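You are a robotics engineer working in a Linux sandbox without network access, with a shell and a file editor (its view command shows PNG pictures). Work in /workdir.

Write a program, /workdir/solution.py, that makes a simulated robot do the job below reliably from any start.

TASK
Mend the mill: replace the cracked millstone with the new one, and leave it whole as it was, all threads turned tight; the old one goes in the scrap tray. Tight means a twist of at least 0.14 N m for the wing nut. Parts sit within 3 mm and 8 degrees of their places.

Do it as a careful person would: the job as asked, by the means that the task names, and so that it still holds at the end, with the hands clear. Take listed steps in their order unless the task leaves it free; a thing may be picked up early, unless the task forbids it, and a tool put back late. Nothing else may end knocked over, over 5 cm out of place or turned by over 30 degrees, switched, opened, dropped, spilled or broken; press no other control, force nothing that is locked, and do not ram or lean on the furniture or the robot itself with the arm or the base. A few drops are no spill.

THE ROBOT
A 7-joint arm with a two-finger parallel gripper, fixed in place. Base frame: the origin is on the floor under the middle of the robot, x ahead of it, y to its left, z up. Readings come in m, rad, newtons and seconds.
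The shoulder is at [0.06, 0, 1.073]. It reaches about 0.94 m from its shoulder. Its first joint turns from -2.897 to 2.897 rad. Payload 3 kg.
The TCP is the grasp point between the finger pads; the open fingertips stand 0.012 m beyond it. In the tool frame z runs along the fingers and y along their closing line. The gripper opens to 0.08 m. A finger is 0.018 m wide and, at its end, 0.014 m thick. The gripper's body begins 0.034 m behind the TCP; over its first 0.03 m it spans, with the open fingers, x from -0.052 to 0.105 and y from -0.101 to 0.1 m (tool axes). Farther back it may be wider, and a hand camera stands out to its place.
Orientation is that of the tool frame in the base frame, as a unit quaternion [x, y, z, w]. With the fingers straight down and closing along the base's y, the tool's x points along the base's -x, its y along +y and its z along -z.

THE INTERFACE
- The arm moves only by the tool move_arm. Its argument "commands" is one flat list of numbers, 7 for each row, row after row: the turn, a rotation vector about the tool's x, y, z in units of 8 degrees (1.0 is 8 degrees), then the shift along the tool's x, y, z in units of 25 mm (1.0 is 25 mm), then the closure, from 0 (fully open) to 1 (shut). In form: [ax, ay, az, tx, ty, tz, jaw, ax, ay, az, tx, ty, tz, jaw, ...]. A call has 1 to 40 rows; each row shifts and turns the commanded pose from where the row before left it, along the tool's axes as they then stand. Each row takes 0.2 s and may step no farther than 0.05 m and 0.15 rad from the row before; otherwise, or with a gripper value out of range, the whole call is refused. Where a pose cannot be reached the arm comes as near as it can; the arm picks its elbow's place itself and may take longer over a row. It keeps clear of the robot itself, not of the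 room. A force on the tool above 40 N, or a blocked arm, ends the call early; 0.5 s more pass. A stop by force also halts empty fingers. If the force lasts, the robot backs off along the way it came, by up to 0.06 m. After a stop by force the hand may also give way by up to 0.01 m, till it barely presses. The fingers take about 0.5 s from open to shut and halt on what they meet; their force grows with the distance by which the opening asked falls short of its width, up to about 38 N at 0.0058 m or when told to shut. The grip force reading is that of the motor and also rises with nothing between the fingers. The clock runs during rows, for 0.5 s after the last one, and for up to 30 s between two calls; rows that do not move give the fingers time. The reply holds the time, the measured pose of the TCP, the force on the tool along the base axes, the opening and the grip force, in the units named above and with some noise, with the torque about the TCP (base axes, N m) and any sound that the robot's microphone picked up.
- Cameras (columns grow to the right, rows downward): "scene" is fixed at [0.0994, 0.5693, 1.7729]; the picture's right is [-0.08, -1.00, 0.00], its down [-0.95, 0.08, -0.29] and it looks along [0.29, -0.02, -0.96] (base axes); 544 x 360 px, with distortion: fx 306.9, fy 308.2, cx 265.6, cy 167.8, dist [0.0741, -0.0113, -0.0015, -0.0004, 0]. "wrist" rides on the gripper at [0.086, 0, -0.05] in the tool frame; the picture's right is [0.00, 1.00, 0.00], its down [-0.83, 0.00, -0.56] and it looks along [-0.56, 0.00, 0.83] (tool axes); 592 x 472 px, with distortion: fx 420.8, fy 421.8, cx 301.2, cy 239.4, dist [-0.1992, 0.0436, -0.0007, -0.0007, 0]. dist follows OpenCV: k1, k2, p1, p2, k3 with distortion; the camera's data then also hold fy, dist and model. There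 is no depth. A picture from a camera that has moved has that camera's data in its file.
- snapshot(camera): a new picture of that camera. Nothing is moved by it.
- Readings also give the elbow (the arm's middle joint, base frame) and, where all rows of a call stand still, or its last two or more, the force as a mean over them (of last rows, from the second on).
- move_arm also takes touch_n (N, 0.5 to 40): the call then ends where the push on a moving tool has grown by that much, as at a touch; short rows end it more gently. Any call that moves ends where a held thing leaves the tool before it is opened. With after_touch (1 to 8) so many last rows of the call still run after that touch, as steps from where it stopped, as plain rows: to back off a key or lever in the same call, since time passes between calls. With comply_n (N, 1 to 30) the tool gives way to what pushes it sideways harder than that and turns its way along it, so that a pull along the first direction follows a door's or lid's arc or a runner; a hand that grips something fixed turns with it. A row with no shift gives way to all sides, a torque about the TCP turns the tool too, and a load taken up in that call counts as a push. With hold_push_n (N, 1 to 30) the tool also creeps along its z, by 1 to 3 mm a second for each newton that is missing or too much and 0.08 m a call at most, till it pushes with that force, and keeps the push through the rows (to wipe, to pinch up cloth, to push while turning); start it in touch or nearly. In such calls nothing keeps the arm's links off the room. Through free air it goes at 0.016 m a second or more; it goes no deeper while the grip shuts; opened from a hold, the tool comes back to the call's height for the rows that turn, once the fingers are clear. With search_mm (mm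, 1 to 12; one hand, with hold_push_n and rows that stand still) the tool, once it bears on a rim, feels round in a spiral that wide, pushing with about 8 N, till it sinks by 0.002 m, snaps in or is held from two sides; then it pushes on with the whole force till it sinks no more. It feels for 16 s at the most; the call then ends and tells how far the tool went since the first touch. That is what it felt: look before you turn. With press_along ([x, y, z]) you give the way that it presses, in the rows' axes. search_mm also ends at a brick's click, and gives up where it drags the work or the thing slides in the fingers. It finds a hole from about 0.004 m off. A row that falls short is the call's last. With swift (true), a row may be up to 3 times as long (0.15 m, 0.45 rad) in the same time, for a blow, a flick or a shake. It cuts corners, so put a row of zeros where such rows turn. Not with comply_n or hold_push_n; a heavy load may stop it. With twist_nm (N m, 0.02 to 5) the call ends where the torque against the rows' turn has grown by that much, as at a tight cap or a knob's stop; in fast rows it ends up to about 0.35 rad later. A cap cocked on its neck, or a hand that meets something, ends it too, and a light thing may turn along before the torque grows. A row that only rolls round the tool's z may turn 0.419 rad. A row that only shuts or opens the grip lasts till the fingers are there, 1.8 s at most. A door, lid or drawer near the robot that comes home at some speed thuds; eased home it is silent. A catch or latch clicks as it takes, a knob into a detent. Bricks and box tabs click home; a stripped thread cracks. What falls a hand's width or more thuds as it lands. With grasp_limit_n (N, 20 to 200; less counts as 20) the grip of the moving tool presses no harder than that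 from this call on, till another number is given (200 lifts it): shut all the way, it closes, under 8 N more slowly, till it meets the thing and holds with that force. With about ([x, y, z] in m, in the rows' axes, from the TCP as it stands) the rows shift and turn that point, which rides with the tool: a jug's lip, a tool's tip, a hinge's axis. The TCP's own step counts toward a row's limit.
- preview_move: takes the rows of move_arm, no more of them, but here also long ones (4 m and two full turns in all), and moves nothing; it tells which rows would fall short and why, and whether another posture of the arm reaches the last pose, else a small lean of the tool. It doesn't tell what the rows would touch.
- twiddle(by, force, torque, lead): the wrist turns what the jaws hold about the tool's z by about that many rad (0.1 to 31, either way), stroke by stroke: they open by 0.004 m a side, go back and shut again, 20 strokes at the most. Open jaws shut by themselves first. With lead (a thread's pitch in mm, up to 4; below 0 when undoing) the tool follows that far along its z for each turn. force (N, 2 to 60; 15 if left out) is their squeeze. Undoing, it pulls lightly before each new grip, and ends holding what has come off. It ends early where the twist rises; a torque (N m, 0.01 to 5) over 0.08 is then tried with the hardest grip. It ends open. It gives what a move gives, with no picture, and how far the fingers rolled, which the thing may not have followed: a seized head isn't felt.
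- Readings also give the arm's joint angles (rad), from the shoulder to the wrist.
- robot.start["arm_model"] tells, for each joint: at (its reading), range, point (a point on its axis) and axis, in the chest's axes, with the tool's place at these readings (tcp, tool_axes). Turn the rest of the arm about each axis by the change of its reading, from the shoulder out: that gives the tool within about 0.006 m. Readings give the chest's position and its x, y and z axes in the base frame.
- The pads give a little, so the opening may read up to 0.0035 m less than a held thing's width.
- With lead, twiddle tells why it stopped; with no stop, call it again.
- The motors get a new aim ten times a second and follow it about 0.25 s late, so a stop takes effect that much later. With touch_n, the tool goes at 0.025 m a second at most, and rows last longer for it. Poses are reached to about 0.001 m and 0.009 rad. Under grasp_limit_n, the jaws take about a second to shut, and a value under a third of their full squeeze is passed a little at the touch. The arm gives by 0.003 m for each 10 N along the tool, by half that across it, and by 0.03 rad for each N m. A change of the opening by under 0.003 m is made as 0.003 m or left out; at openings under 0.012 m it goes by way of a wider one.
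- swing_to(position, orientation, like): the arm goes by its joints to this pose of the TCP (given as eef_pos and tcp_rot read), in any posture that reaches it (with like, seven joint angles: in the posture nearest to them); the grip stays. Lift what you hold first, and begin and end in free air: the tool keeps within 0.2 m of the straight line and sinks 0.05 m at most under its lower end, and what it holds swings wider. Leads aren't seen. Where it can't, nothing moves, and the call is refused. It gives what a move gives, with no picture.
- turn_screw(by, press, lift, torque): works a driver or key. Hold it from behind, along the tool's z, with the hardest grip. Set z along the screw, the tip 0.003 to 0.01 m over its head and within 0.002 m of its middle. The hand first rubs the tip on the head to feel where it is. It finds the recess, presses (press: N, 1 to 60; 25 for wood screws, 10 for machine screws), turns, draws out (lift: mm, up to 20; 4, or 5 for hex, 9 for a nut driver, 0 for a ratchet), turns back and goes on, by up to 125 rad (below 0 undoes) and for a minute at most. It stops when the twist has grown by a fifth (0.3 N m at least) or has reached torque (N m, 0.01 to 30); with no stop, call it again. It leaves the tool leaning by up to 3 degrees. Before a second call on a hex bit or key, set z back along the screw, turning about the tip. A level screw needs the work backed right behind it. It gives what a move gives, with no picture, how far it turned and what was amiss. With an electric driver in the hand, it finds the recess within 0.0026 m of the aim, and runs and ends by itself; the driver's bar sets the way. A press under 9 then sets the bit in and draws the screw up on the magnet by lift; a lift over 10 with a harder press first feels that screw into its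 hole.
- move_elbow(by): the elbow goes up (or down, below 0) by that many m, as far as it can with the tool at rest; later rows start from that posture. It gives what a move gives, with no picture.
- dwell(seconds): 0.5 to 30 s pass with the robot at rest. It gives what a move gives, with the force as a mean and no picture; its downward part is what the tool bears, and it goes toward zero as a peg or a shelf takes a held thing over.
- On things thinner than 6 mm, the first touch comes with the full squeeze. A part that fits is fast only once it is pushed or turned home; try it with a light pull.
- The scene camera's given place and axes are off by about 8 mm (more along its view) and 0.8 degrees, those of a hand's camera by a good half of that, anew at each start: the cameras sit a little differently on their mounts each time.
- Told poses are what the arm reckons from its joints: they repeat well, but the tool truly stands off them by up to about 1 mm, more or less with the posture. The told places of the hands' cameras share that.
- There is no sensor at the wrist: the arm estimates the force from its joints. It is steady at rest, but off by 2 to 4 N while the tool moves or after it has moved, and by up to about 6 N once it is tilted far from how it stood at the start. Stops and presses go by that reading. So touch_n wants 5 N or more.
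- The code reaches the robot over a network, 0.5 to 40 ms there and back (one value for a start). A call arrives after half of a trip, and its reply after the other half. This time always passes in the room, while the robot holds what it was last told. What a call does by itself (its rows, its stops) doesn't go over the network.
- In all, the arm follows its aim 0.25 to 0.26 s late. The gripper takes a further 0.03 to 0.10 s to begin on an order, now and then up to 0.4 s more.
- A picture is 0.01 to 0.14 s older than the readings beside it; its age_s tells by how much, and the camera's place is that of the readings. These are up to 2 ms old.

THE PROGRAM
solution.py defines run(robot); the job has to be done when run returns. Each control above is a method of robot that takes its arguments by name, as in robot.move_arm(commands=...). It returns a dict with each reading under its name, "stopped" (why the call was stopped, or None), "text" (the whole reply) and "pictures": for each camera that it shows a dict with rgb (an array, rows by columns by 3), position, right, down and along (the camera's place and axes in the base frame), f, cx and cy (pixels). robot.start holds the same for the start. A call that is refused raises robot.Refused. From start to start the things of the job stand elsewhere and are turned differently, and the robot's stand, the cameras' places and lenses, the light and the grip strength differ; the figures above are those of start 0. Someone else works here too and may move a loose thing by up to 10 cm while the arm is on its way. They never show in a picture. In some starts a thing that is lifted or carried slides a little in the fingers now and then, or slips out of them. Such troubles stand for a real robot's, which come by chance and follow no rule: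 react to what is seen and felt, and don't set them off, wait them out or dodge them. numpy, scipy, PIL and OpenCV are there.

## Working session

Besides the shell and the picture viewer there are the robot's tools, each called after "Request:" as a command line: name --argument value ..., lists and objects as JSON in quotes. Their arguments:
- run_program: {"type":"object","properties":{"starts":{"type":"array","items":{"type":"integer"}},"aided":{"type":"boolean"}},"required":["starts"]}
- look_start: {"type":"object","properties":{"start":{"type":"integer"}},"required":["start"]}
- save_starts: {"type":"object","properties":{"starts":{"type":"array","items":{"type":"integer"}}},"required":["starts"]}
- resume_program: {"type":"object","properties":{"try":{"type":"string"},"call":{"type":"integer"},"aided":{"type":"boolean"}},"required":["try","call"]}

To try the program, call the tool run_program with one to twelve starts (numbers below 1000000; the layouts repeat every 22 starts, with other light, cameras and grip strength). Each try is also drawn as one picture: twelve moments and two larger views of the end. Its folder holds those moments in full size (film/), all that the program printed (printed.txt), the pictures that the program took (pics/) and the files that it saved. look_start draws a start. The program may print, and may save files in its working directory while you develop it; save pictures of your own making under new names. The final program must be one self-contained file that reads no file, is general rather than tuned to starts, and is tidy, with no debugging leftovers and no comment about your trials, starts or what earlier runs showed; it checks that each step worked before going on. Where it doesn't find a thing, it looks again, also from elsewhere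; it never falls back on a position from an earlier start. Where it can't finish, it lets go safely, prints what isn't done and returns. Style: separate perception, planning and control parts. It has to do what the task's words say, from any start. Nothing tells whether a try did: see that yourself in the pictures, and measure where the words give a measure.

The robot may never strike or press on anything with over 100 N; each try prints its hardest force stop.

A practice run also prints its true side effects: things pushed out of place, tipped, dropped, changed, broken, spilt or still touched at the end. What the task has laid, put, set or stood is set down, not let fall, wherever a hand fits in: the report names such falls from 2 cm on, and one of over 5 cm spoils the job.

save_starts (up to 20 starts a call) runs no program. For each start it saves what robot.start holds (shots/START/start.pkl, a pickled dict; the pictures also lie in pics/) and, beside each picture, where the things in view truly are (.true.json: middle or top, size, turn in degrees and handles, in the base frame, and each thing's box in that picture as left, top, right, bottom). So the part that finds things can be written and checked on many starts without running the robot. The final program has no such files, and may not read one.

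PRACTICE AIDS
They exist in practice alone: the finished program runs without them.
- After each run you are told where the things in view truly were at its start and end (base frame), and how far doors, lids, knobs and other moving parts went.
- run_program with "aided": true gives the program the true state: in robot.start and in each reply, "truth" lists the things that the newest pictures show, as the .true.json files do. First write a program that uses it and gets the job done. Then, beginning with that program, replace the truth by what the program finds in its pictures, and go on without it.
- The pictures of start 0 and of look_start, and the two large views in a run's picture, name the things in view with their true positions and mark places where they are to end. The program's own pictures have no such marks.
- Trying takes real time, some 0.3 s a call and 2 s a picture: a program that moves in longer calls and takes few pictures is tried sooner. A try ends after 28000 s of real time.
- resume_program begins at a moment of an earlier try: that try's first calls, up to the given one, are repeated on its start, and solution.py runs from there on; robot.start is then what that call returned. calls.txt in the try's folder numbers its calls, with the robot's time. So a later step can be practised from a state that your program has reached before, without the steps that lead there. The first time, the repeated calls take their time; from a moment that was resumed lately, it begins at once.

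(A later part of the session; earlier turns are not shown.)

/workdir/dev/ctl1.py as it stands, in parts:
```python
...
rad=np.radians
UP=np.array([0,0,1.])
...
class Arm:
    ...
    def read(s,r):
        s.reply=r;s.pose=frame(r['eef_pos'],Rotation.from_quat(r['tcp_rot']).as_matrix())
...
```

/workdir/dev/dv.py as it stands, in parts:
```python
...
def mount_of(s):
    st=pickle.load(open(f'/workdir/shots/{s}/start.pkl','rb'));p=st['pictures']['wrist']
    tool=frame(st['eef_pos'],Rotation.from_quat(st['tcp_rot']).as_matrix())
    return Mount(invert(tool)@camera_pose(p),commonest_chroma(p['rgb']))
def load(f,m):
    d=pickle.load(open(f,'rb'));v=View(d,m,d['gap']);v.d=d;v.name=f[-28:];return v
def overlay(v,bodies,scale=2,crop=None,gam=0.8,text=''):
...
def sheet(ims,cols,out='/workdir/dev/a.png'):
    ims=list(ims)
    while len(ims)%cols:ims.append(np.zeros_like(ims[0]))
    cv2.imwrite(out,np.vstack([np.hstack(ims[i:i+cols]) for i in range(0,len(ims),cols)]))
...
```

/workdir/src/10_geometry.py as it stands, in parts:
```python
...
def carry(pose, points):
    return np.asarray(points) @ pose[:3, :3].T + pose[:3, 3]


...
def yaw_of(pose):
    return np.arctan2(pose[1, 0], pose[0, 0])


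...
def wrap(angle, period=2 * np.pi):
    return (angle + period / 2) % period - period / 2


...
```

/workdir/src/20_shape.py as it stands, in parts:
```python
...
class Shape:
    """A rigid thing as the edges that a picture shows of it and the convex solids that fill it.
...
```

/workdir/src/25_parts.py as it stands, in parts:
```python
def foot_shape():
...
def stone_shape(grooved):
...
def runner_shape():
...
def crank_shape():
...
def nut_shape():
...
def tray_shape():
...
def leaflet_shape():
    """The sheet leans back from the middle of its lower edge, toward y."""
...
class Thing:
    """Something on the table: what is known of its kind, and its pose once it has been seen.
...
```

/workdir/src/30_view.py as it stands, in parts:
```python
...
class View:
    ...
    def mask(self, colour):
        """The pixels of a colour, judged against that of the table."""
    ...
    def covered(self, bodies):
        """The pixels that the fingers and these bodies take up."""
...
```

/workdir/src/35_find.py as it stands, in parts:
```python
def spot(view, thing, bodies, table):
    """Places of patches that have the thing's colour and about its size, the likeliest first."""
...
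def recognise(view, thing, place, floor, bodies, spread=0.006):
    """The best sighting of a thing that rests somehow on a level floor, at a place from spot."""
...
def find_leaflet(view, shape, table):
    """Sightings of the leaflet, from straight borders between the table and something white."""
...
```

```bash
cd /workdir; cat dev/ctl1.py dev/dv.py dev/kin0.py; tail -40 solution.py
```

```text
import numpy as np, cv2, pickle
from scipy.spatial.transform import Rotation
rad=np.radians
UP=np.array([0,0,1.])
def turn(v): return Rotation.from_rotvec(v).as_matrix()
def frame(p=(0,0,0),R=np.eye(3)):
    T=np.eye(4);T[:3,:3]=R;T[:3,3]=p;return T
def hand(yaw,lean=0.,bank=0.): return turn(UP*yaw)@np.diag([1.,-1,-1])@turn([bank,lean,0])
SH=np.array([0.06,0.])
def to_polar(T):
    d=T[:2,3]-SH;az=np.arctan2(d[1],d[0]);g=-T[2,:3];ax=np.cross(g,UP);s=np.linalg.norm(ax)
    sw=ax/max(s,1e-9)*np.arctan2(s,g[2]);D=T[:3,:3]@turn(-sw);low=rad(48)-0.73*sw[1]
    return np.array([az,np.hypot(*d),T[2,3],low+(np.arctan2(D[1,0],D[0,0])-az-low)%(2*np.pi),sw[1],sw[0]])
def from_polar(s):
    return frame([SH[0]+s[1]*np.cos(s[0]),s[1]*np.sin(s[0]),s[2]],hand(s[0]+s[3],s[4],s[5]))
class Arm:
    def __init__(s,robot):
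        s.robot=robot;s.read(robot.start);s.aim=s.pose;s.jaw=0.;s.n=0
    def read(s,r):
        s.reply=r;s.pose=frame(r['eef_pos'],Rotation.from_quat(r['tcp_rot']).as_matrix())
    def rows(s,poses,step=0.04,astep=0.14):
        out=[];at=s.aim
        for T in poses:
            rv=Rotation.from_matrix(at[:3,:3].T@T[:3,:3]).as_rotvec();d=T[:3,3]-at[:3,3]
            n=max(1,int(np.ceil(max(np.linalg.norm(d)/step,np.linalg.norm(rv)/astep))))
            for i in range(n):out.append([*(rv/n/rad(8)),*((at[:3,:3]@turn(rv*i/n)).T@d/n/0.025),s.jaw])
            at=T
        return out
    def follow(s,poses,**kw):
        rows=s.rows(poses)
        for k in range(0,len(rows),40):
            s.read(s.robot.move_arm(commands=[float(v) for r in rows[k:k+40] for v in r],**kw))
            if s.reply['stopped']:break
        T=poses[-1];e=s.pose[:3,3]-T[:3,3];ea=Rotation.from_matrix(T[:3,:3].T@s.pose[:3,:3]).as_rotvec()
        s.aim=s.pose if s.reply['stopped'] or np.linalg.norm(e)>0.005 else frame(T[:3,3]+e/2,T[:3,:3]@turn(ea/2))
        print('t',s.reply['time_s'],'err',np.round(e*1000,1),np.round(np.degrees(ea),1),s.reply['joint angles'],s.reply['stopped'])
    def travel(s,T,pull=0):
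        a,b=to_polar(s.aim),to_polar(T);d=b-a
        n=max(1,int(np.ceil(max(np.linalg.norm(d[[0,1,2]]*[max(a[1],b[1]),1,1])/0.038,(abs(d[0]+d[3])+abs(d[4]))/0.135))))
        pull=max(0,(a[1]+b[1])/2-0.58) if abs(d[3])>1.5 and max(a[4],b[4])>0.2 else 0
        s.follow([from_polar(a+d*t-np.array([0,pull,0,0,0,0])*np.sin(np.pi*t)) for t in np.arange(1,n+1)/n])
    def snap(s,name,cam='wrist'):
        r=s.robot.snapshot(camera=cam)
        d=dict(r['pictures'][cam]);d['eef']=s.pose[:3,3];d['R']=s.pose[:3,:3];d['truth']=r.get('truth');d['gap']=s.reply['finger_gap'];d['q']=s.reply['joint angles']
        pickle.dump(d,open(f'{s.n:02d}_{name}.pkl','wb'));cv2.imwrite(f'{s.n:02d}_{name}.png',d['rgb'][:,:,::-1]);s.n+=1
        return r
def thing(r,name):
    t=r['truth']
    if isinstance(t,dict):t=t['things'] if 'things' in t else sum([v if isinstance(v,list) else v['things'] for v in t.values()],[])
    for x in t:
        if x['name']==name:return x
import pickle,glob,sys,time,os
_src=''.join(open(f).read() for f in sorted(glob.glob('/workdir/src/*.py')))
exec(compile(_src,'src','exec'))
np.set_printoptions(precision=4,suppress=True,linewidth=170)
def truth(d,name):
    t=d['truth']
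    if isinstance(t,dict):t=t['things']
    for x in t:
        if x['name']==name and 'centre' in x:return x
def mount_of(s):
    st=pickle.load(open(f'/workdir/shots/{s}/start.pkl','rb'));p=st['pictures']['wrist']
    tool=frame(st['eef_pos'],Rotation.from_quat(st['tcp_rot']).as_matrix())
    return Mount(invert(tool)@camera_pose(p),commonest_chroma(p['rgb']))
def load(f,m):
    d=pickle.load(open(f,'rb'));v=View(d,m,d['gap']);v.d=d;v.name=f[-28:];return v
def overlay(v,bodies,scale=2,crop=None,gam=0.8,text=''):
    im=(255*(v.d['rgb'][:,:,::-1]/255.)**gam).astype(np.uint8)
    P=[]
    for i,(sh,T) in enumerate(bodies):
        m=v.edges(sh,T,bodies[i+1:]);P.append(v.project(carry(T,m[:,:3])))
    x0=y0=0;sx=scale
    if crop:
        A=np.vstack(P) if sum(map(len,P)) else np.array([[0,0],[592,472.]]);c=(A.max(0)+A.min(0))/2;h=max((A.max(0)-A.min(0)).max()/2+12,20);sx=crop/2/h;x0,y0=c-h
        im=cv2.warpAffine(im,np.array([[sx,0,-sx*x0],[0,sx,-sx*y0]]),(crop,crop),flags=cv2.INTER_CUBIC)
    else:im=cv2.warpAffine(im,np.array([[sx,0,0],[0,sx,0.]]),(int(592*sx),int(472*sx)),flags=cv2.INTER_CUBIC)
    for k,p in enumerate(P):
        for x,y in p:cv2.circle(im,(int((x-x0)*sx*8),int((y-y0)*sx*8)),10,[(255,0,255),(0,255,0),(255,0,0),(0,0,255)][k%4],-1,cv2.LINE_AA,3)
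    cv2.putText(im,getattr(v,'name','')+' '+text,(3,14),0,0.45,(0,255,255),1)
    return im
def sheet(ims,cols,out='/workdir/dev/a.png'):
    ims=list(ims)
    while len(ims)%cols:ims.append(np.zeros_like(ims[0]))
    cv2.imwrite(out,np.vstack([np.hstack(ims[i:i+cols]) for i in range(0,len(ims),cols)]))
def fitdims(make,dims,obs,free=None,spread=[.01]*3+[.1]*3,reaches=(6,5,4,3,3,2,2,2),sig=0.003,mounts=()):
    """obs: list of [views, pose, others(, spread)]; joint GN on dims + poses"""
    dims=dict(dims);free=free or list(dims);nd=len(free);d0=np.array([dims[k] for k in free]);g=[o[1] for o in obs]
    for reach in reaches:
        sh=make(**dims);N=nd+6*len(obs)+6*len(mounts);H=np.zeros((N,N));b=np.zeros(N)
        H[:nd,:nd]=np.eye(nd)/sig**2;b[:nd]=(d0-[dims[k] for k in free])/sig**2
        for j,mm in enumerate(mounts):
            ms=nd+6*len(obs)+6*j+np.arange(6);pr=1/np.square([.005]*3+[.01]*3);H[ms,ms]+=pr;b[ms]-=pr*pose_error(mm.correction,np.eye(4))
        alts=[make(**{**dims,k:dims[k]+2e-6}) for k in free]
        for i,o in enumerate(obs):
            sl=np.r_[np.arange(nd),nd+6*i+np.arange(6)];pr=1/np.square(o[3] if len(o)>3 else spread)
            H[sl[nd:],sl[nd:]]+=pr;b[sl[nd:]]-=pr*pose_error(o[1],g[i])
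            for v in o[0]:
                T=o[1];pts,off,slo,st=match_edges(v,sh,T,reach,o[2]);eye=carry(invert(T),v.eye)
                if len(pts)==0:continue
                loc=carry(invert(T),pts);J=[]
                from scipy.spatial import cKDTree
                for al in alts:
                    E=al.edges(eye)[:,:3];dd,ix=cKDTree(E).query(loc);dv=(E[ix]-loc)/2e-6;dv[dd>2e-5]=0
                    J.append((dv@T[:3,:3].T*slo).sum(1))
                J=J+[slo,np.cross(pts-T[:3,3],slo)];s2=sl
                if v.mount in mounts:
                    ax=v.told[:3,:3];J+=[-slo@ax,-np.cross(pts-v.eye,slo)@ax];s2=np.r_[sl,nd+6*len(obs)+6*list(mounts).index(v.mount)+np.arange(6)]
                J=np.column_stack(J);W=J.T*edge_weights(off,st,reach)*2/reach**2
                H[np.ix_(s2,s2)]+=W@J;b[s2]+=W@off
        x=np.linalg.solve(H,b)
        for k,dx in zip(free,x):dims[k]+=dx
        for i,o in enumerate(obs):o[1]=nudged(o[1],x[nd+6*i:nd+6*i+6])
        for j,mm in enumerate(mounts):mm.correction=nudged(mm.correction,x[nd+6*len(obs)+6*j:][:6])
    sd=np.sqrt(np.diag(np.linalg.inv(H)))
    print(' '.join(f'{k}={dims[k]:.5f}({sd[i]*1e3:.2f})' for i,k in enumerate(free)))
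    return dims
import pickle,json,numpy as np,sys
sys.path.insert(0,'dev')
from lib0 import *
class Kin:
    def __init__(s,start):
        m=start['arm_model'];c=np.array(start['chest position'])
        s.q0=np.array(m['at']);s.lo,s.hi=np.array(m['range']).T
        s.pt=np.array(m['point'])+c;s.ax=np.array(m['axis']);s.ax/=np.linalg.norm(s.ax,axis=1)[:,None]
        s.tcp=np.array(m['tcp'])+c;s.R=np.array(m['tool_axes']).T
    def fk(s,q):
        Rs=Rot.from_rotvec(s.ax*(q-s.q0)[:,None]).as_matrix();R=np.eye(3);t=np.zeros(3);P=[];A=[]
        for i in range(7):
            P.append(R@s.pt[i]+t);A.append(R@s.ax[i]);t=R@(s.pt[i]-Rs[i]@s.pt[i])+t;R=R@Rs[i]
        return R@s.tcp+t,R@s.R,np.array(P),np.array(A)
    def ik(s,p,R,q,n=40):
        q=q.copy()
        for i in range(n):
            t,Rc,P,A=s.fk(q);e=np.r_[p-t,0.3*Rot.from_matrix(R@Rc.T).as_rotvec()]
            J=np.vstack([np.cross(A,t-P).T,0.3*A.T]);Ji=J.T@np.linalg.inv(J@J.T+1e-4*np.eye(6))
            g=np.clip(0.5-(q-s.lo),0,1)-np.clip(0.5-(s.hi-q),0,1);g[2]-=0.1*q[2]
            d=Ji@e+(np.eye(7)-Ji@J)@g*(0.5 if i<n-5 else 0)
            q=np.clip(q+d*min(1,0.3/max(abs(d).max(),1e-9)),s.lo,s.hi)
        return q,np.linalg.norm(e)
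if __name__=='__main__':
    st=pickle.load(open('shots/0/start.pkl','rb'));k=Kin(st)
    for tilt in (0,20,45,55):
      for r,z in ((0.42,0.757),(0.49,0.835),(0.6,0.835),(0.78,0.835),(0.78,0.92),(0.6,0.757),(0.83,0.757)):
        out=[]
        for y in range(30,400,20):
            p=np.array([0.06+r,0,z]);q=np.array([0,0.3,0,2,0,0.8,np.radians(180-y)]);q=np.clip(q,k.lo,k.hi)
            for t in np.linspace(0,tilt,4):q,e=k.ik(p,lean(np.radians(y),np.radians(t)),q,20)
            mg=np.minimum(q-k.lo,k.hi-q)
            out.append('   x ' if e>1e-3 else '%2d/%d '%(min(99,mg.min()*57),mg.argmin()+1))
        print(tilt,r,z,''.join(out))
      print('             ',''.join('%4d '%y for y in range(30,400,20)))
        s.robot=robot;s.read(robot.start);s.aim=s.pose;s.jaw=0.;s.n=0
    def read(s,r):
        s.reply=r;s.pose=frame(r['eef_pos'],Rotation.from_quat(r['tcp_rot']).as_matrix())
    def rows(s,poses,step=0.04,astep=0.14):
        out=[];at=s.aim
        for T in poses:
            rv=Rotation.from_matrix(at[:3,:3].T@T[:3,:3]).as_rotvec();d=T[:3,3]-at[:3,3]
            n=max(1,int(np.ceil(max(np.linalg.norm(d)/step,np.linalg.norm(rv)/astep))))
            for i in range(n):out.append([*(rv/n/rad(8)),*((at[:3,:3]@turn(rv*i/n)).T@d/n/0.025),s.jaw])
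            at=T
        return out
    def follow(s,poses,**kw):
        rows=s.rows(poses)
        for k in range(0,len(rows),40):
            s.read(s.robot.move_arm(commands=[float(v) for r in rows[k:k+40] for v in r],**kw))
            if s.reply['stopped']:break
        T=poses[-1];e=s.pose[:3,3]-T[:3,3];ea=Rotation.from_matrix(T[:3,:3].T@s.pose[:3,:3]).as_rotvec()
        s.aim=s.pose if s.reply['stopped'] or np.linalg.norm(e)>0.005 else frame(T[:3,3]+e/2,T[:3,:3]@turn(ea/2))
        if 0:print('t',s.reply['time_s'],'err',np.round(e*1000,1),np.round(np.degrees(ea),1),s.reply['joint angles'],s.reply['stopped'])
    def travel(s,T,pull=0):
        a,b=to_polar(s.aim),to_polar(T);d=b-a
        n=max(1,int(np.ceil(max(np.linalg.norm(d[[0,1,2]]*[max(a[1],b[1]),1,1])/0.038,(abs(d[0]+d[3])+abs(d[4]))/0.135))))
        pull=max(0,(a[1]+b[1])/2-0.58) if abs(d[3])>1.5 and max(a[4],b[4])>0.2 else 0
        s.follow([from_polar(a+d*t-np.array([0,pull,0,0,0,0])*np.sin(np.pi*t)) for t in np.arange(1,n+1)/n])
    def snap(s,name,cam='wrist'):
        r=s.robot.snapshot(camera=cam)
        d=dict(r['pictures'][cam]);d['eef']=s.pose[:3,3];d['R']=s.pose[:3,:3];d['truth']=r.get('truth');d['gap']=s.reply['finger_gap'];d['q']=s.reply['joint angles']
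        pickle.dump(d,open(f'{s.n:02d}_{name}.pkl','wb'));cv2.imwrite(f'{s.n:02d}_{name}.png',d['rgb'][:,:,::-1]);s.n+=1
        return r
def thing(r,name):
    t=r['truth']
    if isinstance(t,dict):t=t['things'] if 'things' in t else sum([v if isinstance(v,list) else v['things'] for v in t.values()],[])
    for x in t:
        if x['name']==name:return x
def run(robot):
    a=Arm(robot)
    p=robot.start['pictures']['scene'];c=p['position']+p['along']*(0.74-p['position'][2])/p['along'][2];az=np.arctan2(c[1],c[0]-.06)
    a.log=print;import builtins
    for d in (-35,0,35):
        a.travel(from_polar([az+rad(d),0.42,1.2,np.pi,rad(4),0]));r1=a.snap('survey')
```

```bash
cd /workdir; cat dev/pm.py | head -80; cat dev/t5.py; cat dev/tile.py; ls runs/017_start1 runs/016_start0
```

```text
FD=dict(bx=.0994,by=.0742,bz=.017,fr=.0578,fz=.018,rr=.049,ri=.046,rz=.074,pr=.021,pz=.082,sr=.004,tr=.003,tz=.15)
def foot(bx,by,bz,fr,fz,rr,ri,rz,pr,pz,sr,tr,tz,**k):
    s=Shape(0.004)
    s.loop(rectangle(bx,by,bz),1);s.block([-bx,-by,0],[bx,by,bz])
    s.ring(fr,fz,-1);s.cone(fr,fz,0.03,0.04,outline=False)
    s.ring(rr,rz);s.ring(ri,rz,-1);s.cone(rr,rz-0.012,rr,rz,outline=False)
    s.ring(pr,pz,1);s.cone(pr,0.06,pr,pz,outline=False)
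    s.cone(sr,0.137,sr,0.148);s.ring(tr,tz,1)
    return s
RD=dict(ur=.0285,uo=.0292,ui=.0262,uz=.023,hr=.0174,hs=.0044,hz=.020)
def runner(ur,uo,ui,uz,hr,hs,hz,**k):
    s=Shape(0.002)
    s.cone(ur,0,ur,hz);s.ring(ur,0);s.ring(uo,uz,1);s.ring(ui,uz,-1)
    for a in np.arange(6)*np.pi/3:s.ring(hs,hz,-1,hr*heading(a)[:2])
    for a in np.arange(12)*np.pi/6:
        s.solid(np.array([r*heading(a+d)+UP*z for r in(ui,uo) for d in (0,np.pi/6) for z in(hz-.002,uz)])) if 0 else 0
    s.cone(.009,hz,.009,.028,outline=False)
    return s
CD=dict(cr=.014,cz=.012,ce=.006,aw=.007,az=.0115,kx=.087,kr=.010,k0=.021,k1=.045)
def crank(cr,cz,ce,aw,az,kx,kr,k0,k1,**k):
    s=Shape(0.0015)
    s.cone(cr,0,cr,cz);s.ring(cr,cz);s.ring(ce,cz)
    s.line([.014,aw,az],[kx,aw,az]);s.line([.014,-aw,az],[kx,-aw,az]);s.block([0,-aw,az-.004],[kx+.007,aw,az])
    s.cone(kr,k0,kr,k1,(kx,0));s.cone(.006,az,kr,k0,(kx,0),False);s.cone(kr,k1,.007,.048,(kx,0),False)
    return s
ND=dict(nr=.009,nz=.014,nh=.0045,wy=.0018,x1=.011,z1=.0225,x2=.014,z2=.0243,x3=.0185,z3=.024,x4=.0205,z4=.021,x5=.0205,z5=.013,x6=.018,z6=.0097,x0=.0075,z7=.0055)
def nut(nr,nz,nh,wy,x0,x1,z1,x2,z2,x3,z3,x4,z4,x5,z5,x6,z6,z7,**k):
    s=Shape(0.0012)
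    s.cone(nr,0,nr,nz);s.ring(nr,nz);s.ring(nr,0);s.ring(nh,nz,-1)
    W=[(x0,nz),(x1,z1),(x2,z2),(x3,z3),(x4,z4),(x5,z5),(x6,z6),(nr,z7)]
    for sx in(-1,1):
        F=[np.array([[sx*x,y,z] for x,z in W]) for y in(-wy,wy)]
        s.solid(np.vstack(F))
        for f in F:
            for a,b in zip(f,f[1:]):s.line(a,b)
    return s
SD=dict(gr=.029,g0=.0075,g1=.0265,gy=.005,gw=.0005,gb=.0047,ga=0.)
def stone(gr,g0,g1,gy,gw,gb,ga,grooves=True,**k):
    s=Shape(0.002)
    s.cone(gr,0,gr,.02);s.ring(gr,.02,1 if grooves else 0);s.ring(gr,0);s.ring(gb,.0192)
    for a in np.arange(18*grooves)*np.pi/9+ga*100:
        P=upright(UP*.02,a)
        s.line(*carry(P,[[g0,gy+gw,0],[g1,gy+gw,0]]),1);s.line(*carry(P,[[g0,gy-gw,0],[g1,gy-gw,0]]),-1)
    return s
def merge(*items):
    s=Shape(0.002)
    for sh,z in items:
        m=sh.marks.copy();m[:,2]+=z;s.marks=np.vstack([s.marks,m])
        s.cones+=[(a,b+z,c,d+z,e) for a,b,c,d,e in sh.cones]
        for c,p in sh.solids:
            p=p.copy();p[:,3]-=p[:,2]*z;s.solids.append((c+UP*z,p))
    return s
exec(open('/workdir/dev/dv.py').read());exec(open('/workdir/dev/pm.py').read())
D,C=pickle.load(open('dev/cal2.pkl','rb'))
def M(s):
    m=mount_of(s);m.correction=C[s][0];return m
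def rect(v,o,ax,ay,half,px=600,g2=0.005):
    g=np.linspace(-half,half,px);X=o+g[None,:,None]*ax-g[:,None,None]*ay
    im=sample(v.d['rgb'],v.project(X))[:,:,::-1];im=(255*(im/255.)**0.7).astype('u1')
    for k in np.arange(-20,21)*g2:
        c=int((k+half)/2/half*(px-1))
        for k2 in np.arange(-20,21)*g2:cv2.circle(im,(c,int((k2+half)/2/half*(px-1))),3 if abs(k)<1e-6 or abs(k2)<1e-6 else 1,(255,0,255),-1)
    return im
m=M(9);T=C[9][1];ex,ey=T[:3,0],T[:3,1];o=T[:3,3];ims=[]
v=load('runs/003_start9/05_millside.pkl',m);ims.append(rect(v,o+UP*0.136+ey*0.002*np.sign((v.eye-o)@ey),ex,UP,0.03))
print([ (f,truth(pickle.load(open(f,'rb')),'mill crank')) for f in glob.glob('runs/014_start9/05*.pkl')+glob.glob('runs/014_start9/19*.pkl')])
v=load('runs/009_start9/07_left.pkl',m);t=truth(v.d,'mill crank');R=turn(UP*rad(t['yaw']));P=frame(np.array(t['centre'])-R@[.0415,0,.024],R);ims.append(rect(v,carry(P,[.04,0,0]),R[:,0],UP,0.06))
def tray(ox=.0745,oy=.0595,oz=.024,ix=.072,iy=.057,iz=.025,lx=.073,ly=.058):
    s=Shape(.004);s.loop(rectangle(ox,oy,oz));s.loop(rectangle(ix,iy,iz));s.loop(rectangle(lx,ly,0.001));s.solid(np.vstack([rectangle(lx,ly,0),rectangle(ox,oy,oz)]));return s
def leaf(w=.21,y0=-.096,z0=.001,y1=.036,z1=.264):
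    s=Shape(.006);c=np.array([[-w,y0,z0],[w,y0,z0],[w,y1,z1],[-w,y1,z1]]);s.loop(c);return s
obs=[];ob2=[]
for s,f in ((0,'03'),(3,'05'),(3,'02'),(12,'05'),(18,'05'),(18,'00'),(12,'00'),(16,'05'),(7,'02')):
    v=load(glob.glob(f'runs/016_start{s}/{f}*.pkl')[0],M(s));t=truth(v.d,'scrap tray')
    if t:obs.append([[v],upright([*t['centre'][:2],.74],rad(t['yaw'])),[],[.002,.002,1e-4,1e-4,1e-4,.02]])
import inspect
def defs(f):return {k:p.default for k,p in inspect.signature(f).parameters.items()}
TD=fitdims(tray,defs(tray),obs)
ims+=[overlay(o[0][0],[(tray(**TD),o[1])],crop=600) for o in obs[1:3]]
v=load('runs/003_start9/00_board.pkl',m);t=truth(v.d,'seed mill leaflet');print(t)
ob2=[[[v],upright([*t['centre'][:2],.74],rad(t['yaw'])),[],[.0005,.0005,1e-4,1e-4,1e-4,.01]]]
for s,f in ((12,'02'),(12,'00'),(18,'03'),(0,'02')):
    v=load(glob.glob(f'runs/016_start{s}/{f}*.pkl')[0],M(s));t=truth(v.d,'seed mill leaflet')
    if t:ob2.append([[v],upright([*t['centre'][:2],.74],rad(t['yaw'])),[],[.0005,.0005,1e-4,1e-4,1e-4,.01]])
LD=fitdims(leaf,defs(leaf),ob2,reaches=(12,10,8,6,4,3,2),sig=.01)
ims+=[cv2.copyMakeBorder(overlay(o[0][0],[(leaf(**LD),o[1])],scale=1),0,128,0,8,0) for o in ob2[:2]]
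sheet(ims,3)
import sys,cv2,numpy as np
# tile.py out cols scale [crop=x0,y0,x1,y1] files...
out,cols,sc=sys.argv[1],int(sys.argv[2]),float(sys.argv[3]);fs=sys.argv[4:];crop=None;gam=1
while '=' in fs[0]:
    k,v=fs.pop(0).split('=')
    if k=='crop':crop=list(map(int,v.split(',')))
    if k=='gam':gam=float(v)
ims=[]
for f in fs:
    im=cv2.imread(f)
    if crop:im=im[crop[1]:crop[3],crop[0]:crop[2]]
    im=(255*(im/255.)**gam).astype(np.uint8)
    im=cv2.resize(im,None,fx=sc,fy=sc,interpolation=cv2.INTER_CUBIC if sc>1 else cv2.INTER_AREA)
    cv2.putText(im,'/'.join(f.split('/')[-2:])[-34:],(3,14),0,0.45,(0,255,255),1);ims.append(im)
h=max(i.shape[0] for i in ims);w=max(i.shape[1] for i in ims)
ims=[cv2.copyMakeBorder(i,0,h-i.shape[0],0,w-i.shape[1],0) for i in ims]
while len(ims)%cols:ims.append(np.zeros_like(ims[0]))
cv2.imwrite(out,np.vstack([np.hstack(ims[i:i+cols]) for i in range(0,len(ims),cols)]))
runs/016_start0:
00_survey.pkl
00_survey.png
01_scene.pkl
01_scene.png
02_vert.pkl
02_vert.png
03_vert.pkl
03_vert.png
04_vert.pkl
04_vert.png
05_lean.pkl
05_lean.png
06_lean.pkl
06_lean.png
07_new.pkl
07_new.png
calls.txt
film
film.png
pics
printed.txt
solution.py
start.pkl

runs/017_start1:
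00_survey.pkl
00_survey.png
01_survey.pkl
01_survey.png
02_survey.pkl
02_survey.png
calls.txt
film
film.png
pics
printed.txt
solution.py
```

View /workdir/start0/pics/000_scene.png

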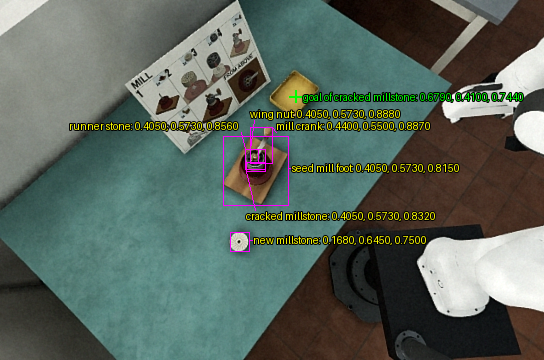

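```bash
cd /workdir; cat > dev/t6.py <<'E'
exec(open('/workdir/dev/dv.py').read())
ims=[]
for s in (1,2,4,7,12,16):
    m=mount_of(s)
    v=load(f'runs/017_start{s}/01_survey.pkl',m)
    im=overlay(v,[],scale=0.8);ims.append(im)
    o=np.zeros((472,592,3),np.uint8)
    for c,col in (('table',(90,90,0)),('grey',(120,120,120)),('white',(255,255,255)),('tan',(60,130,200)),('yellow',(0,255,255)),('red',(0,0,255))):o[v.mask(c)]=col
    o[v.covered([])]//=2
    ims.append(cv2.resize(o,im.shape[1::-1],interpolation=cv2.INTER_AREA))
sheet(ims,4)
E
OMP_NUM_THREADS=1 python dev/t6.py
```

```text
(no output)
```

View /workdir/dev/a.png

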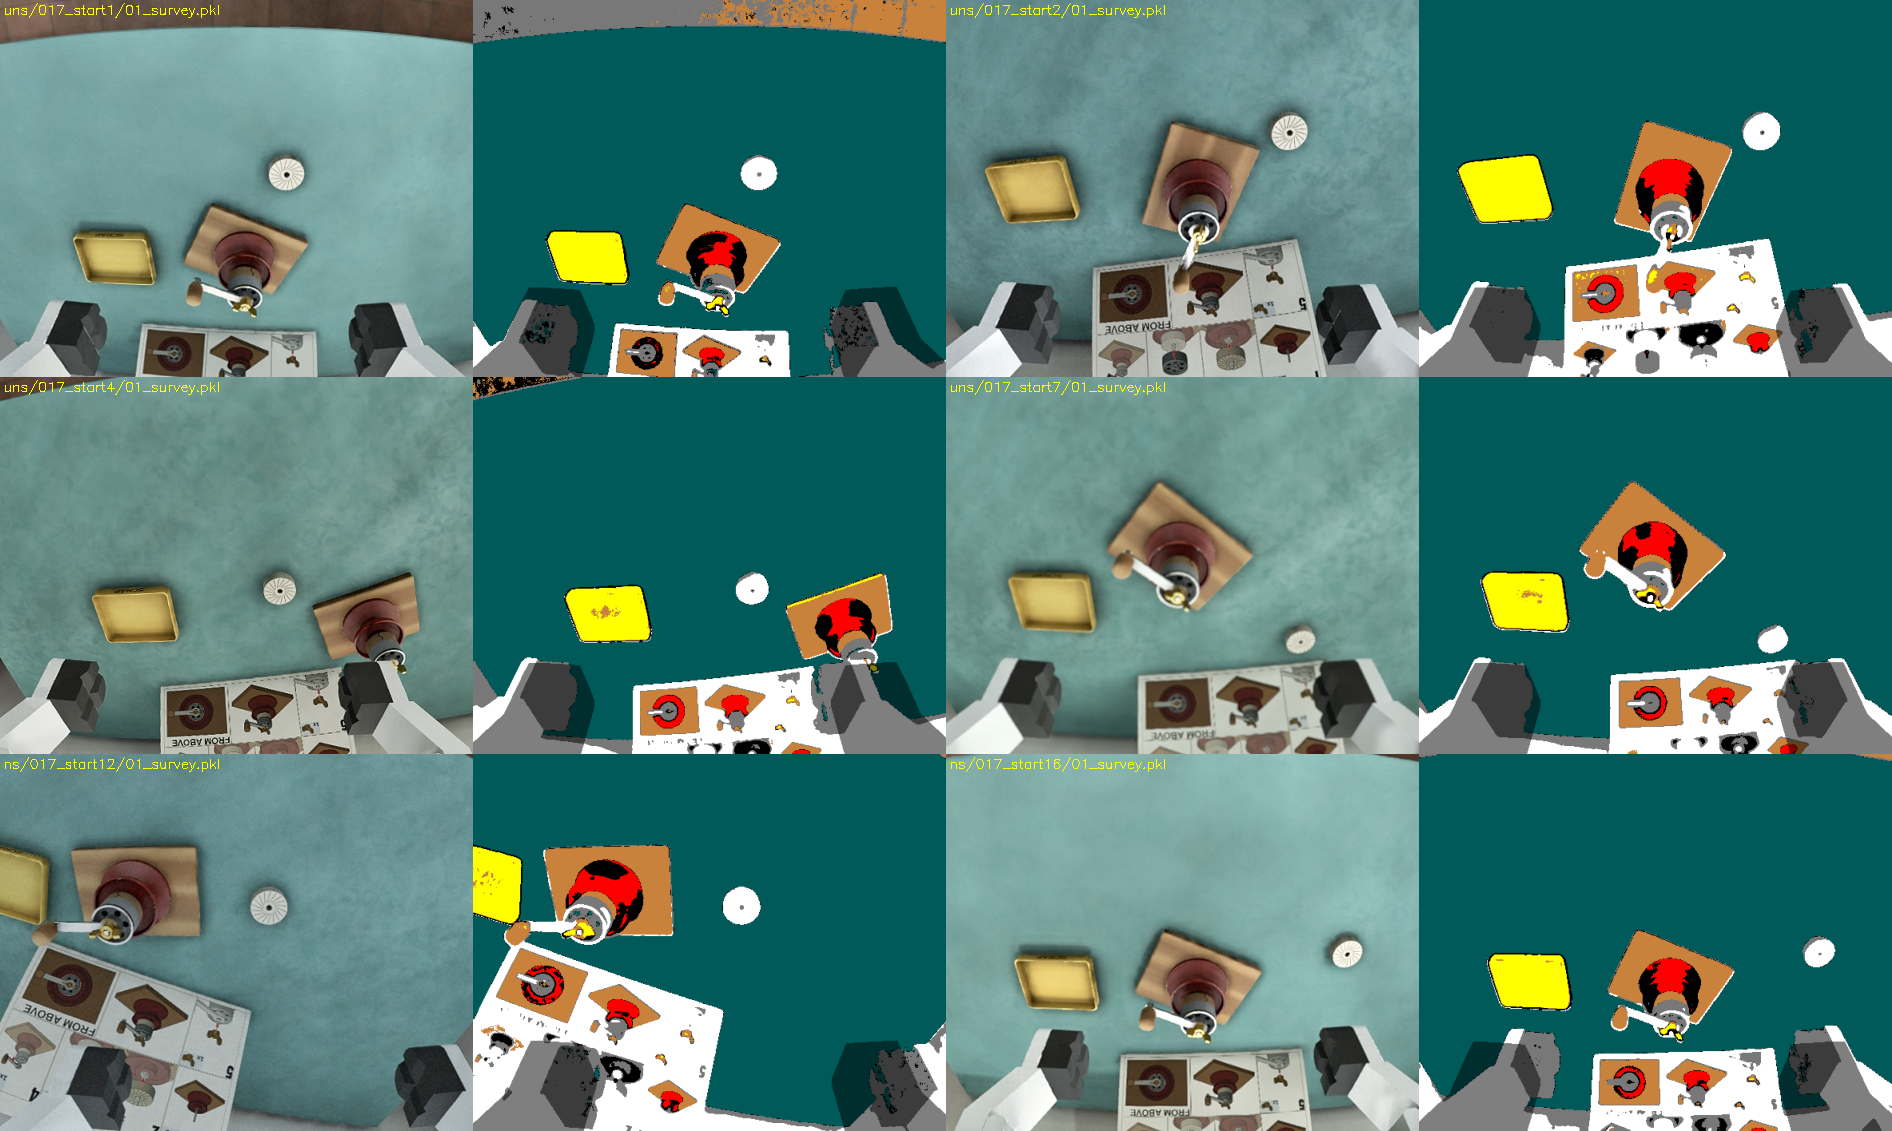

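```bash
cd /workdir; cat > dev/t7.py <<'E'
exec(open('/workdir/dev/dv.py').read())
import json
def merge(*items):
    s=Shape(0.002)
    for sh,z in items:
        m=sh.marks.copy();m[:,2]+=z;s.marks=np.vstack([s.marks,m])
        s.cones+=[(a,b+z,c,d+z,e) for a,b,c,d,e in sh.cones]
        for c,p in sh.solids:
            p=p.copy();p[:,3]-=p[:,2]*z;s.solids.append((c+UP*z,p))
    return s
whole=merge((foot_shape(),0),(stone_shape(False),.082),(runner_shape(),.102),(crank_shape(),.124),(nut_shape(),.136))
mill=Thing('seed mill foot',whole,'tan',0.03,(0,0,0.016),360)
tray=Thing('scrap tray',tray_shape(),'yellow',0.02,(0,0,0.015),180)
new=Thing('new millstone',stone_shape(True),'white',0.003,(0,0,0.015),20)
def tr(s,name):
    for f in glob.glob(f'shots/{s}/pics/*.true.json'):
        j=json.load(open(f))
        for x in (j['things'] if isinstance(j,dict) else j):
            if x['name']==name and 'centre' in x:return x
ims=[]
for s in (1,2,4,7,12,16):
    m=mount_of(s)
    for k in range(3):
        v=load(f'runs/017_start{s}/0{k}_survey.pkl',m);B=[]
        for th in (mill,tray,new):
            t0=time.time();pl=spot(v,th,[],TABLE);t=tr(s,th.name)
            for p in pl[:3]:
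                t1=time.time();se=recognise(v,th,p,TABLE,[])
                print(s,k,th.name[:6],'q %.2f'%se.quality,'spot',np.round((p-t['centre'])[:2]*1e3),'err',np.round((se.pose[:3,3]-[*t['centre'][:2],.74])*1e3,1),'yaw %.1f'%np.degrees(wrap(yaw_of(se.pose)-rad(t['yaw']),th.symmetry)),'t %.2f %.2f'%(t1-t0,time.time()-t1))
                if se.quality>0.4:B.append((th.shape,se.pose))
        t0=time.time();L=find_leaflet(v,leaflet_shape(),TABLE);t=tr(s,'seed mill leaflet')
        if L:
            se=max(L,key=lambda x:x.quality);B.append((leaflet_shape(),se.pose));print(s,k,'leaf',len(L),'q %.2f'%se.quality,np.round((carry(se.pose,[0,.096,0])[:2]-t['centre'][:2])*1e3),'%.1f'%np.degrees(wrap(yaw_of(se.pose)-rad(t['yaw']))),'%.2f'%(time.time()-t0))
        ims.append(overlay(v,B,scale=0.55))
sheet(ims,6)
E
OMP_NUM_THREADS=1 python dev/t7.py
```

```text
1 0 seed m q 0.34 spot [ 22. -53.] err [  8.1 -44.1  -0. ] yaw -161.2 t 0.01 0.52
1 0 seed m q 0.09 spot [ 372. -710.] err [ 371.8 -707.3   -0.4] yaw -19.2 t 0.53 0.50
1 0 seed m q 0.21 spot [ 194. -177.] err [ 177.8 -185.2   -3.2] yaw -104.5 t 1.03 0.55Traceback (most recent call last):
  File "/workdir/dev/t7.py", line 29, in <module>
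    print(s,k,th.name[:6],'q %.2f'%se.quality,'spot',np.round((p-t['centre'])[:2]*1e3),'err',np.round((se.pose[:3,3]-[*t['centre'][:2],.74])*1e3,1),'yaw %.1f'%np.degrees(wrap(yaw_of(se.pose)-rad(t['yaw']),th.symmetry)),'t %.2f %.2f'%(t1-t0,time.time()-t1))
                                                                 ~^^^^^^^^^^
TypeError: 'NoneType' object is not subscriptable
```

View /workdir/dev/a.png

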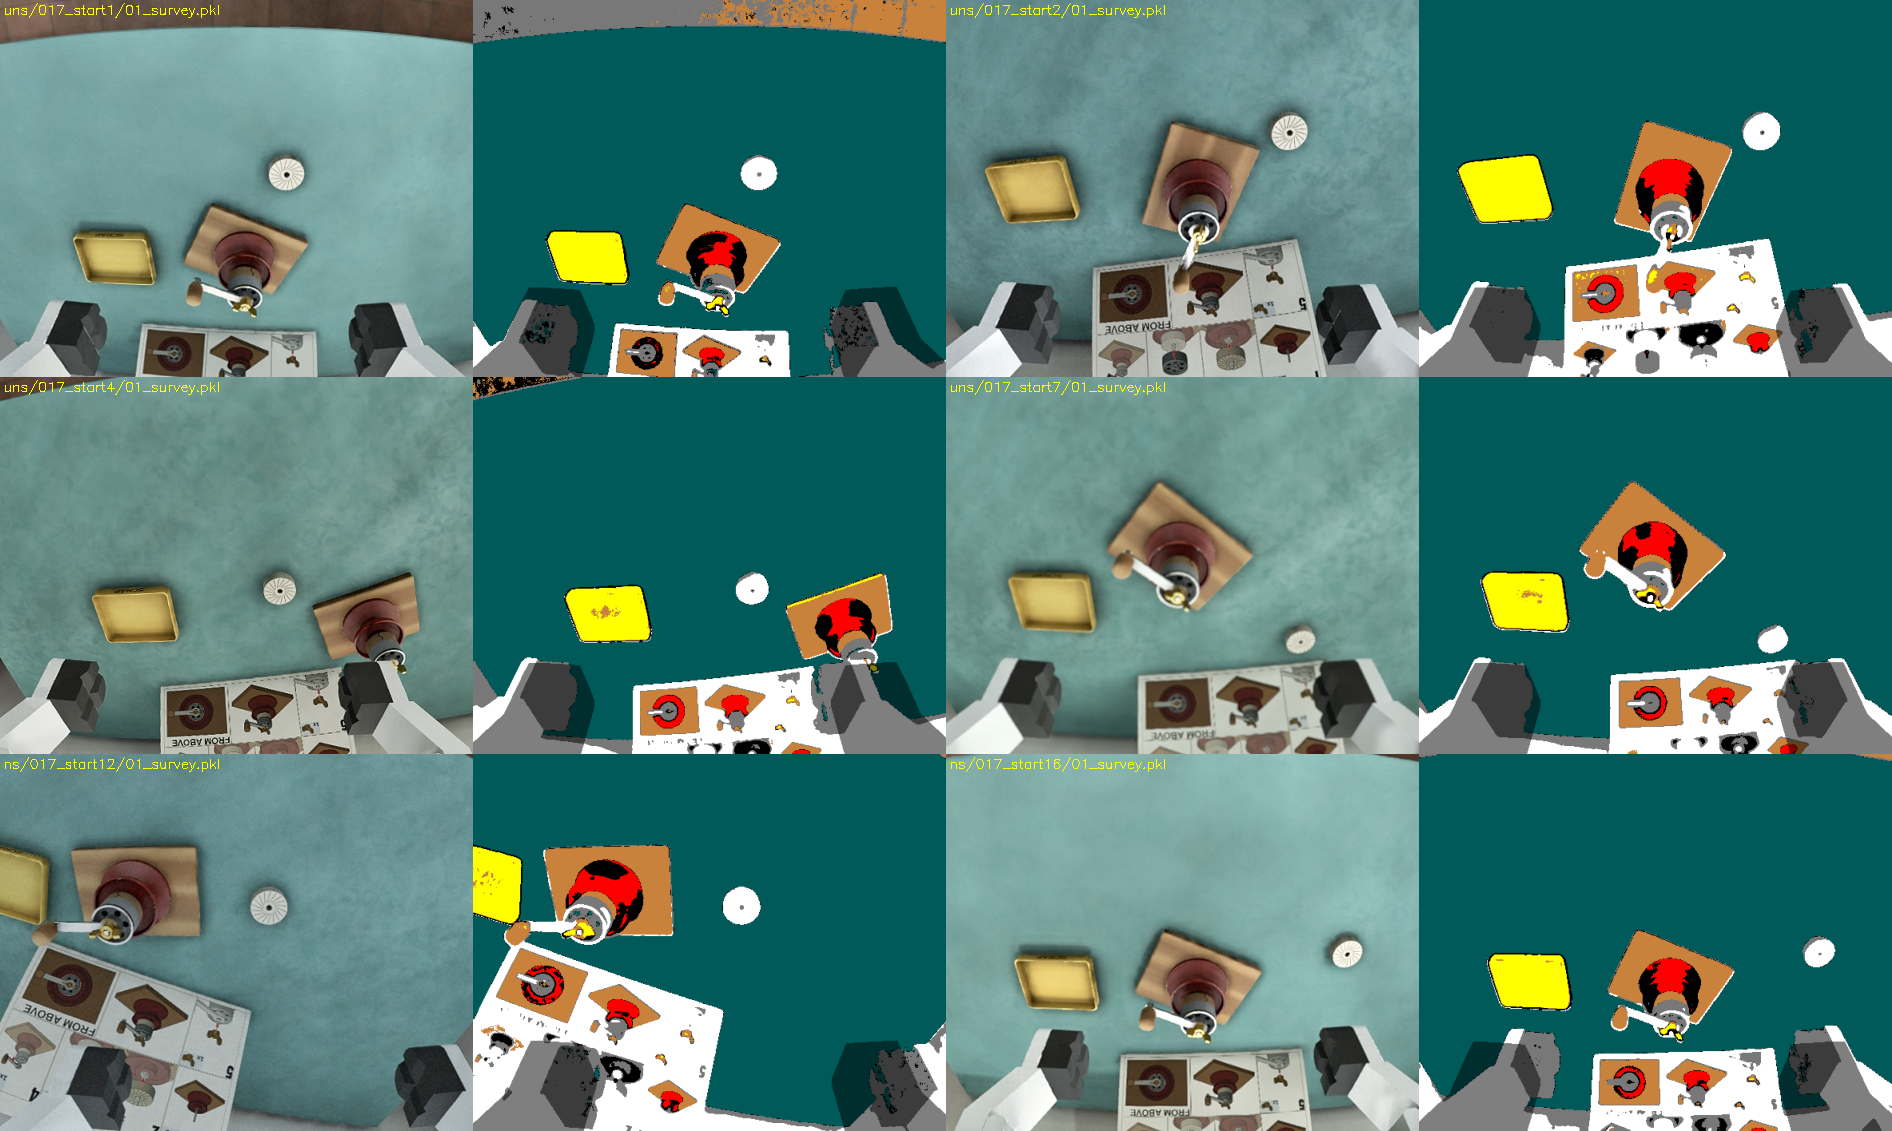

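```bash
cd /workdir; python - <<'E'
import json,glob,pickle
for f in glob.glob('shots/1/pics/*.true.json'):print(f,open(f).read()[:1500])
d=pickle.load(open('runs/017_start1/01_survey.pkl','rb'));print(d['truth'])
E
```

```text
shots/1/pics/000_wrist.true.json {"time_s": 0.0, "things": [{"name": "seed mill foot", "centre": [0.588, 0.545, 0.815], "size": [0.2, 0.15, 0.15], "yaw": -70.0, "tilt": 0, "foot_top_z": [0.74, 0.89], "box": [327, 385, 449, 479]}, {"name": "new millstone", "centre": [0.417, 0.471, 0.75], "size": [0.058, 0.06, 0.02], "yaw": 19.0, "tilt": 0, "foot_top_z": [0.74, 0.76], "box": [343, 342, 388, 381]}, {"name": "runner stone", "centre": [0.588, 0.545, 0.856], "size": [0.058, 0.057, 0.028], "yaw": -70.0, "tilt": 0, "foot_top_z": [0.842, 0.87], "box": [388, 470, 434, 504]}, {"name": "mill crank", "centre": [0.603, 0.506, 0.887], "size": [0.111, 0.029, 0.048], "yaw": -70.0, "tilt": 2, "foot_top_z": [0.862, 0.913], "box": [350, 489, 424, 509]}, {"name": "wing nut", "centre": [0.588, 0.545, 0.888], "size": [0.041, 0.018, 0.024], "yaw": -70.0, "tilt": 0, "foot_top_z": [0.876, 0.901], "box": [406, 498, 427, 507]}, {"name": "cracked millstone", "centre": [0.588, 0.545, 0.832], "size": [0.058, 0.06, 0.02], "yaw": -70.0, "tilt": 0, "foot_top_z": [0.822, 0.842], "box": [388, 458, 430, 481]}, {"name": "scrap tray", "top": [0.785, 0.375, 0.744], "size": [0.144, 0.114], "yaw": -45.0}]}
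shots/1/pics/000_scene.true.json {"time_s": 0.0, "things": [{"name": "seed mill foot", "centre": [0.588, 0.545, 0.815], "size": [0.2, 0.15, 0.15], "yaw": -70.0, "tilt": 0, "foot_top_z": [0.74, 0.89], "box": [222, 110, 297, 175]}, {"name": "new millstone", "centre": [0.417, 0.471, 0.75], "size": [0.058, 0.06, 0.02], "yaw": 19.0, "tilt": 0, "foot_top_z": [0.74, 0.76], "box": [237, 193, 256, 212]}, {"name": "runner stone", "centre": [0.588, 0.545, 0.856], "size": [0.058, 0.057, 0.028], "yaw": -70.0, "tilt": 0, "foot_top_z": [0.842, 0.87], "box": [249, 124, 269, 146]}, {"name": "mill crank", "centre": [0.603, 0.506, 0.887], "size": [0.111, 0.029, 0.048], "yaw": -70.0, "tilt": 2, "foot_top_z": [0.862, 0.913], "box": [254, 128, 295, 146]}, {"name": "wing nut", "centre": [0.588, 0.545, 0.888], "size": [0.041, 0.018, 0.024], "yaw": -70.0, "tilt": 0, "foot_top_z": [0.876, 0.901], "box": [251, 129, 266, 137]}, {"name": "cracked millstone", "centre": [0.588, 0.545, 0.832], "size": [0.058, 0.06, 0.02], "yaw": -70.0, "tilt": 0, "foot_top_z": [0.822, 0.842], "box": [250, 140, 269, 148]}, {"name": "scrap tray", "top": [0.785, 0.375, 0.744], "size": [0.144, 0.114], "yaw": -45.0}]}
[{'name': 'seed mill foot', 'centre': [0.588, 0.545, 0.815], 'size': [0.2, 0.15, 0.15], 'yaw': -70.0, 'tilt': 0, 'foot_top_z': [0.74, 0.89]}, {'name': 'new millstone', 'centre': [0.417, 0.471, 0.75], 'size': [0.058, 0.06, 0.02], 'yaw': 19.0, 'tilt': 0, 'foot_top_z': [0.74, 0.76]}, {'name': 'runner stone', 'centre': [0.588, 0.545, 0.856], 'size': [0.058, 0.057, 0.028], 'yaw': -70.0, 'tilt': 0, 'foot_top_z': [0.842, 0.87]}, {'name': 'mill crank', 'centre': [0.603, 0.506, 0.887], 'size': [0.111, 0.029, 0.048], 'yaw': -70.0, 'tilt': 2, 'foot_top_z': [0.862, 0.913]}, {'name': 'wing nut', 'centre': [0.588, 0.545, 0.888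], 'size': [0.041, 0.018, 0.024], 'yaw': -70.0, 'tilt': 0, 'foot_top_z': [0.876, 0.901]}, {'name': 'cracked millstone', 'centre': [0.588, 0.545, 0.832], 'size': [0.058, 0.06, 0.02], 'yaw': -70.0, 'tilt': 0, 'foot_top_z': [0.822, 0.842]}, {'name': 'scrap tray', 'top': [0.785, 0.375, 0.744], 'size': [0.144, 0.114], 'yaw': -45.0}]
```

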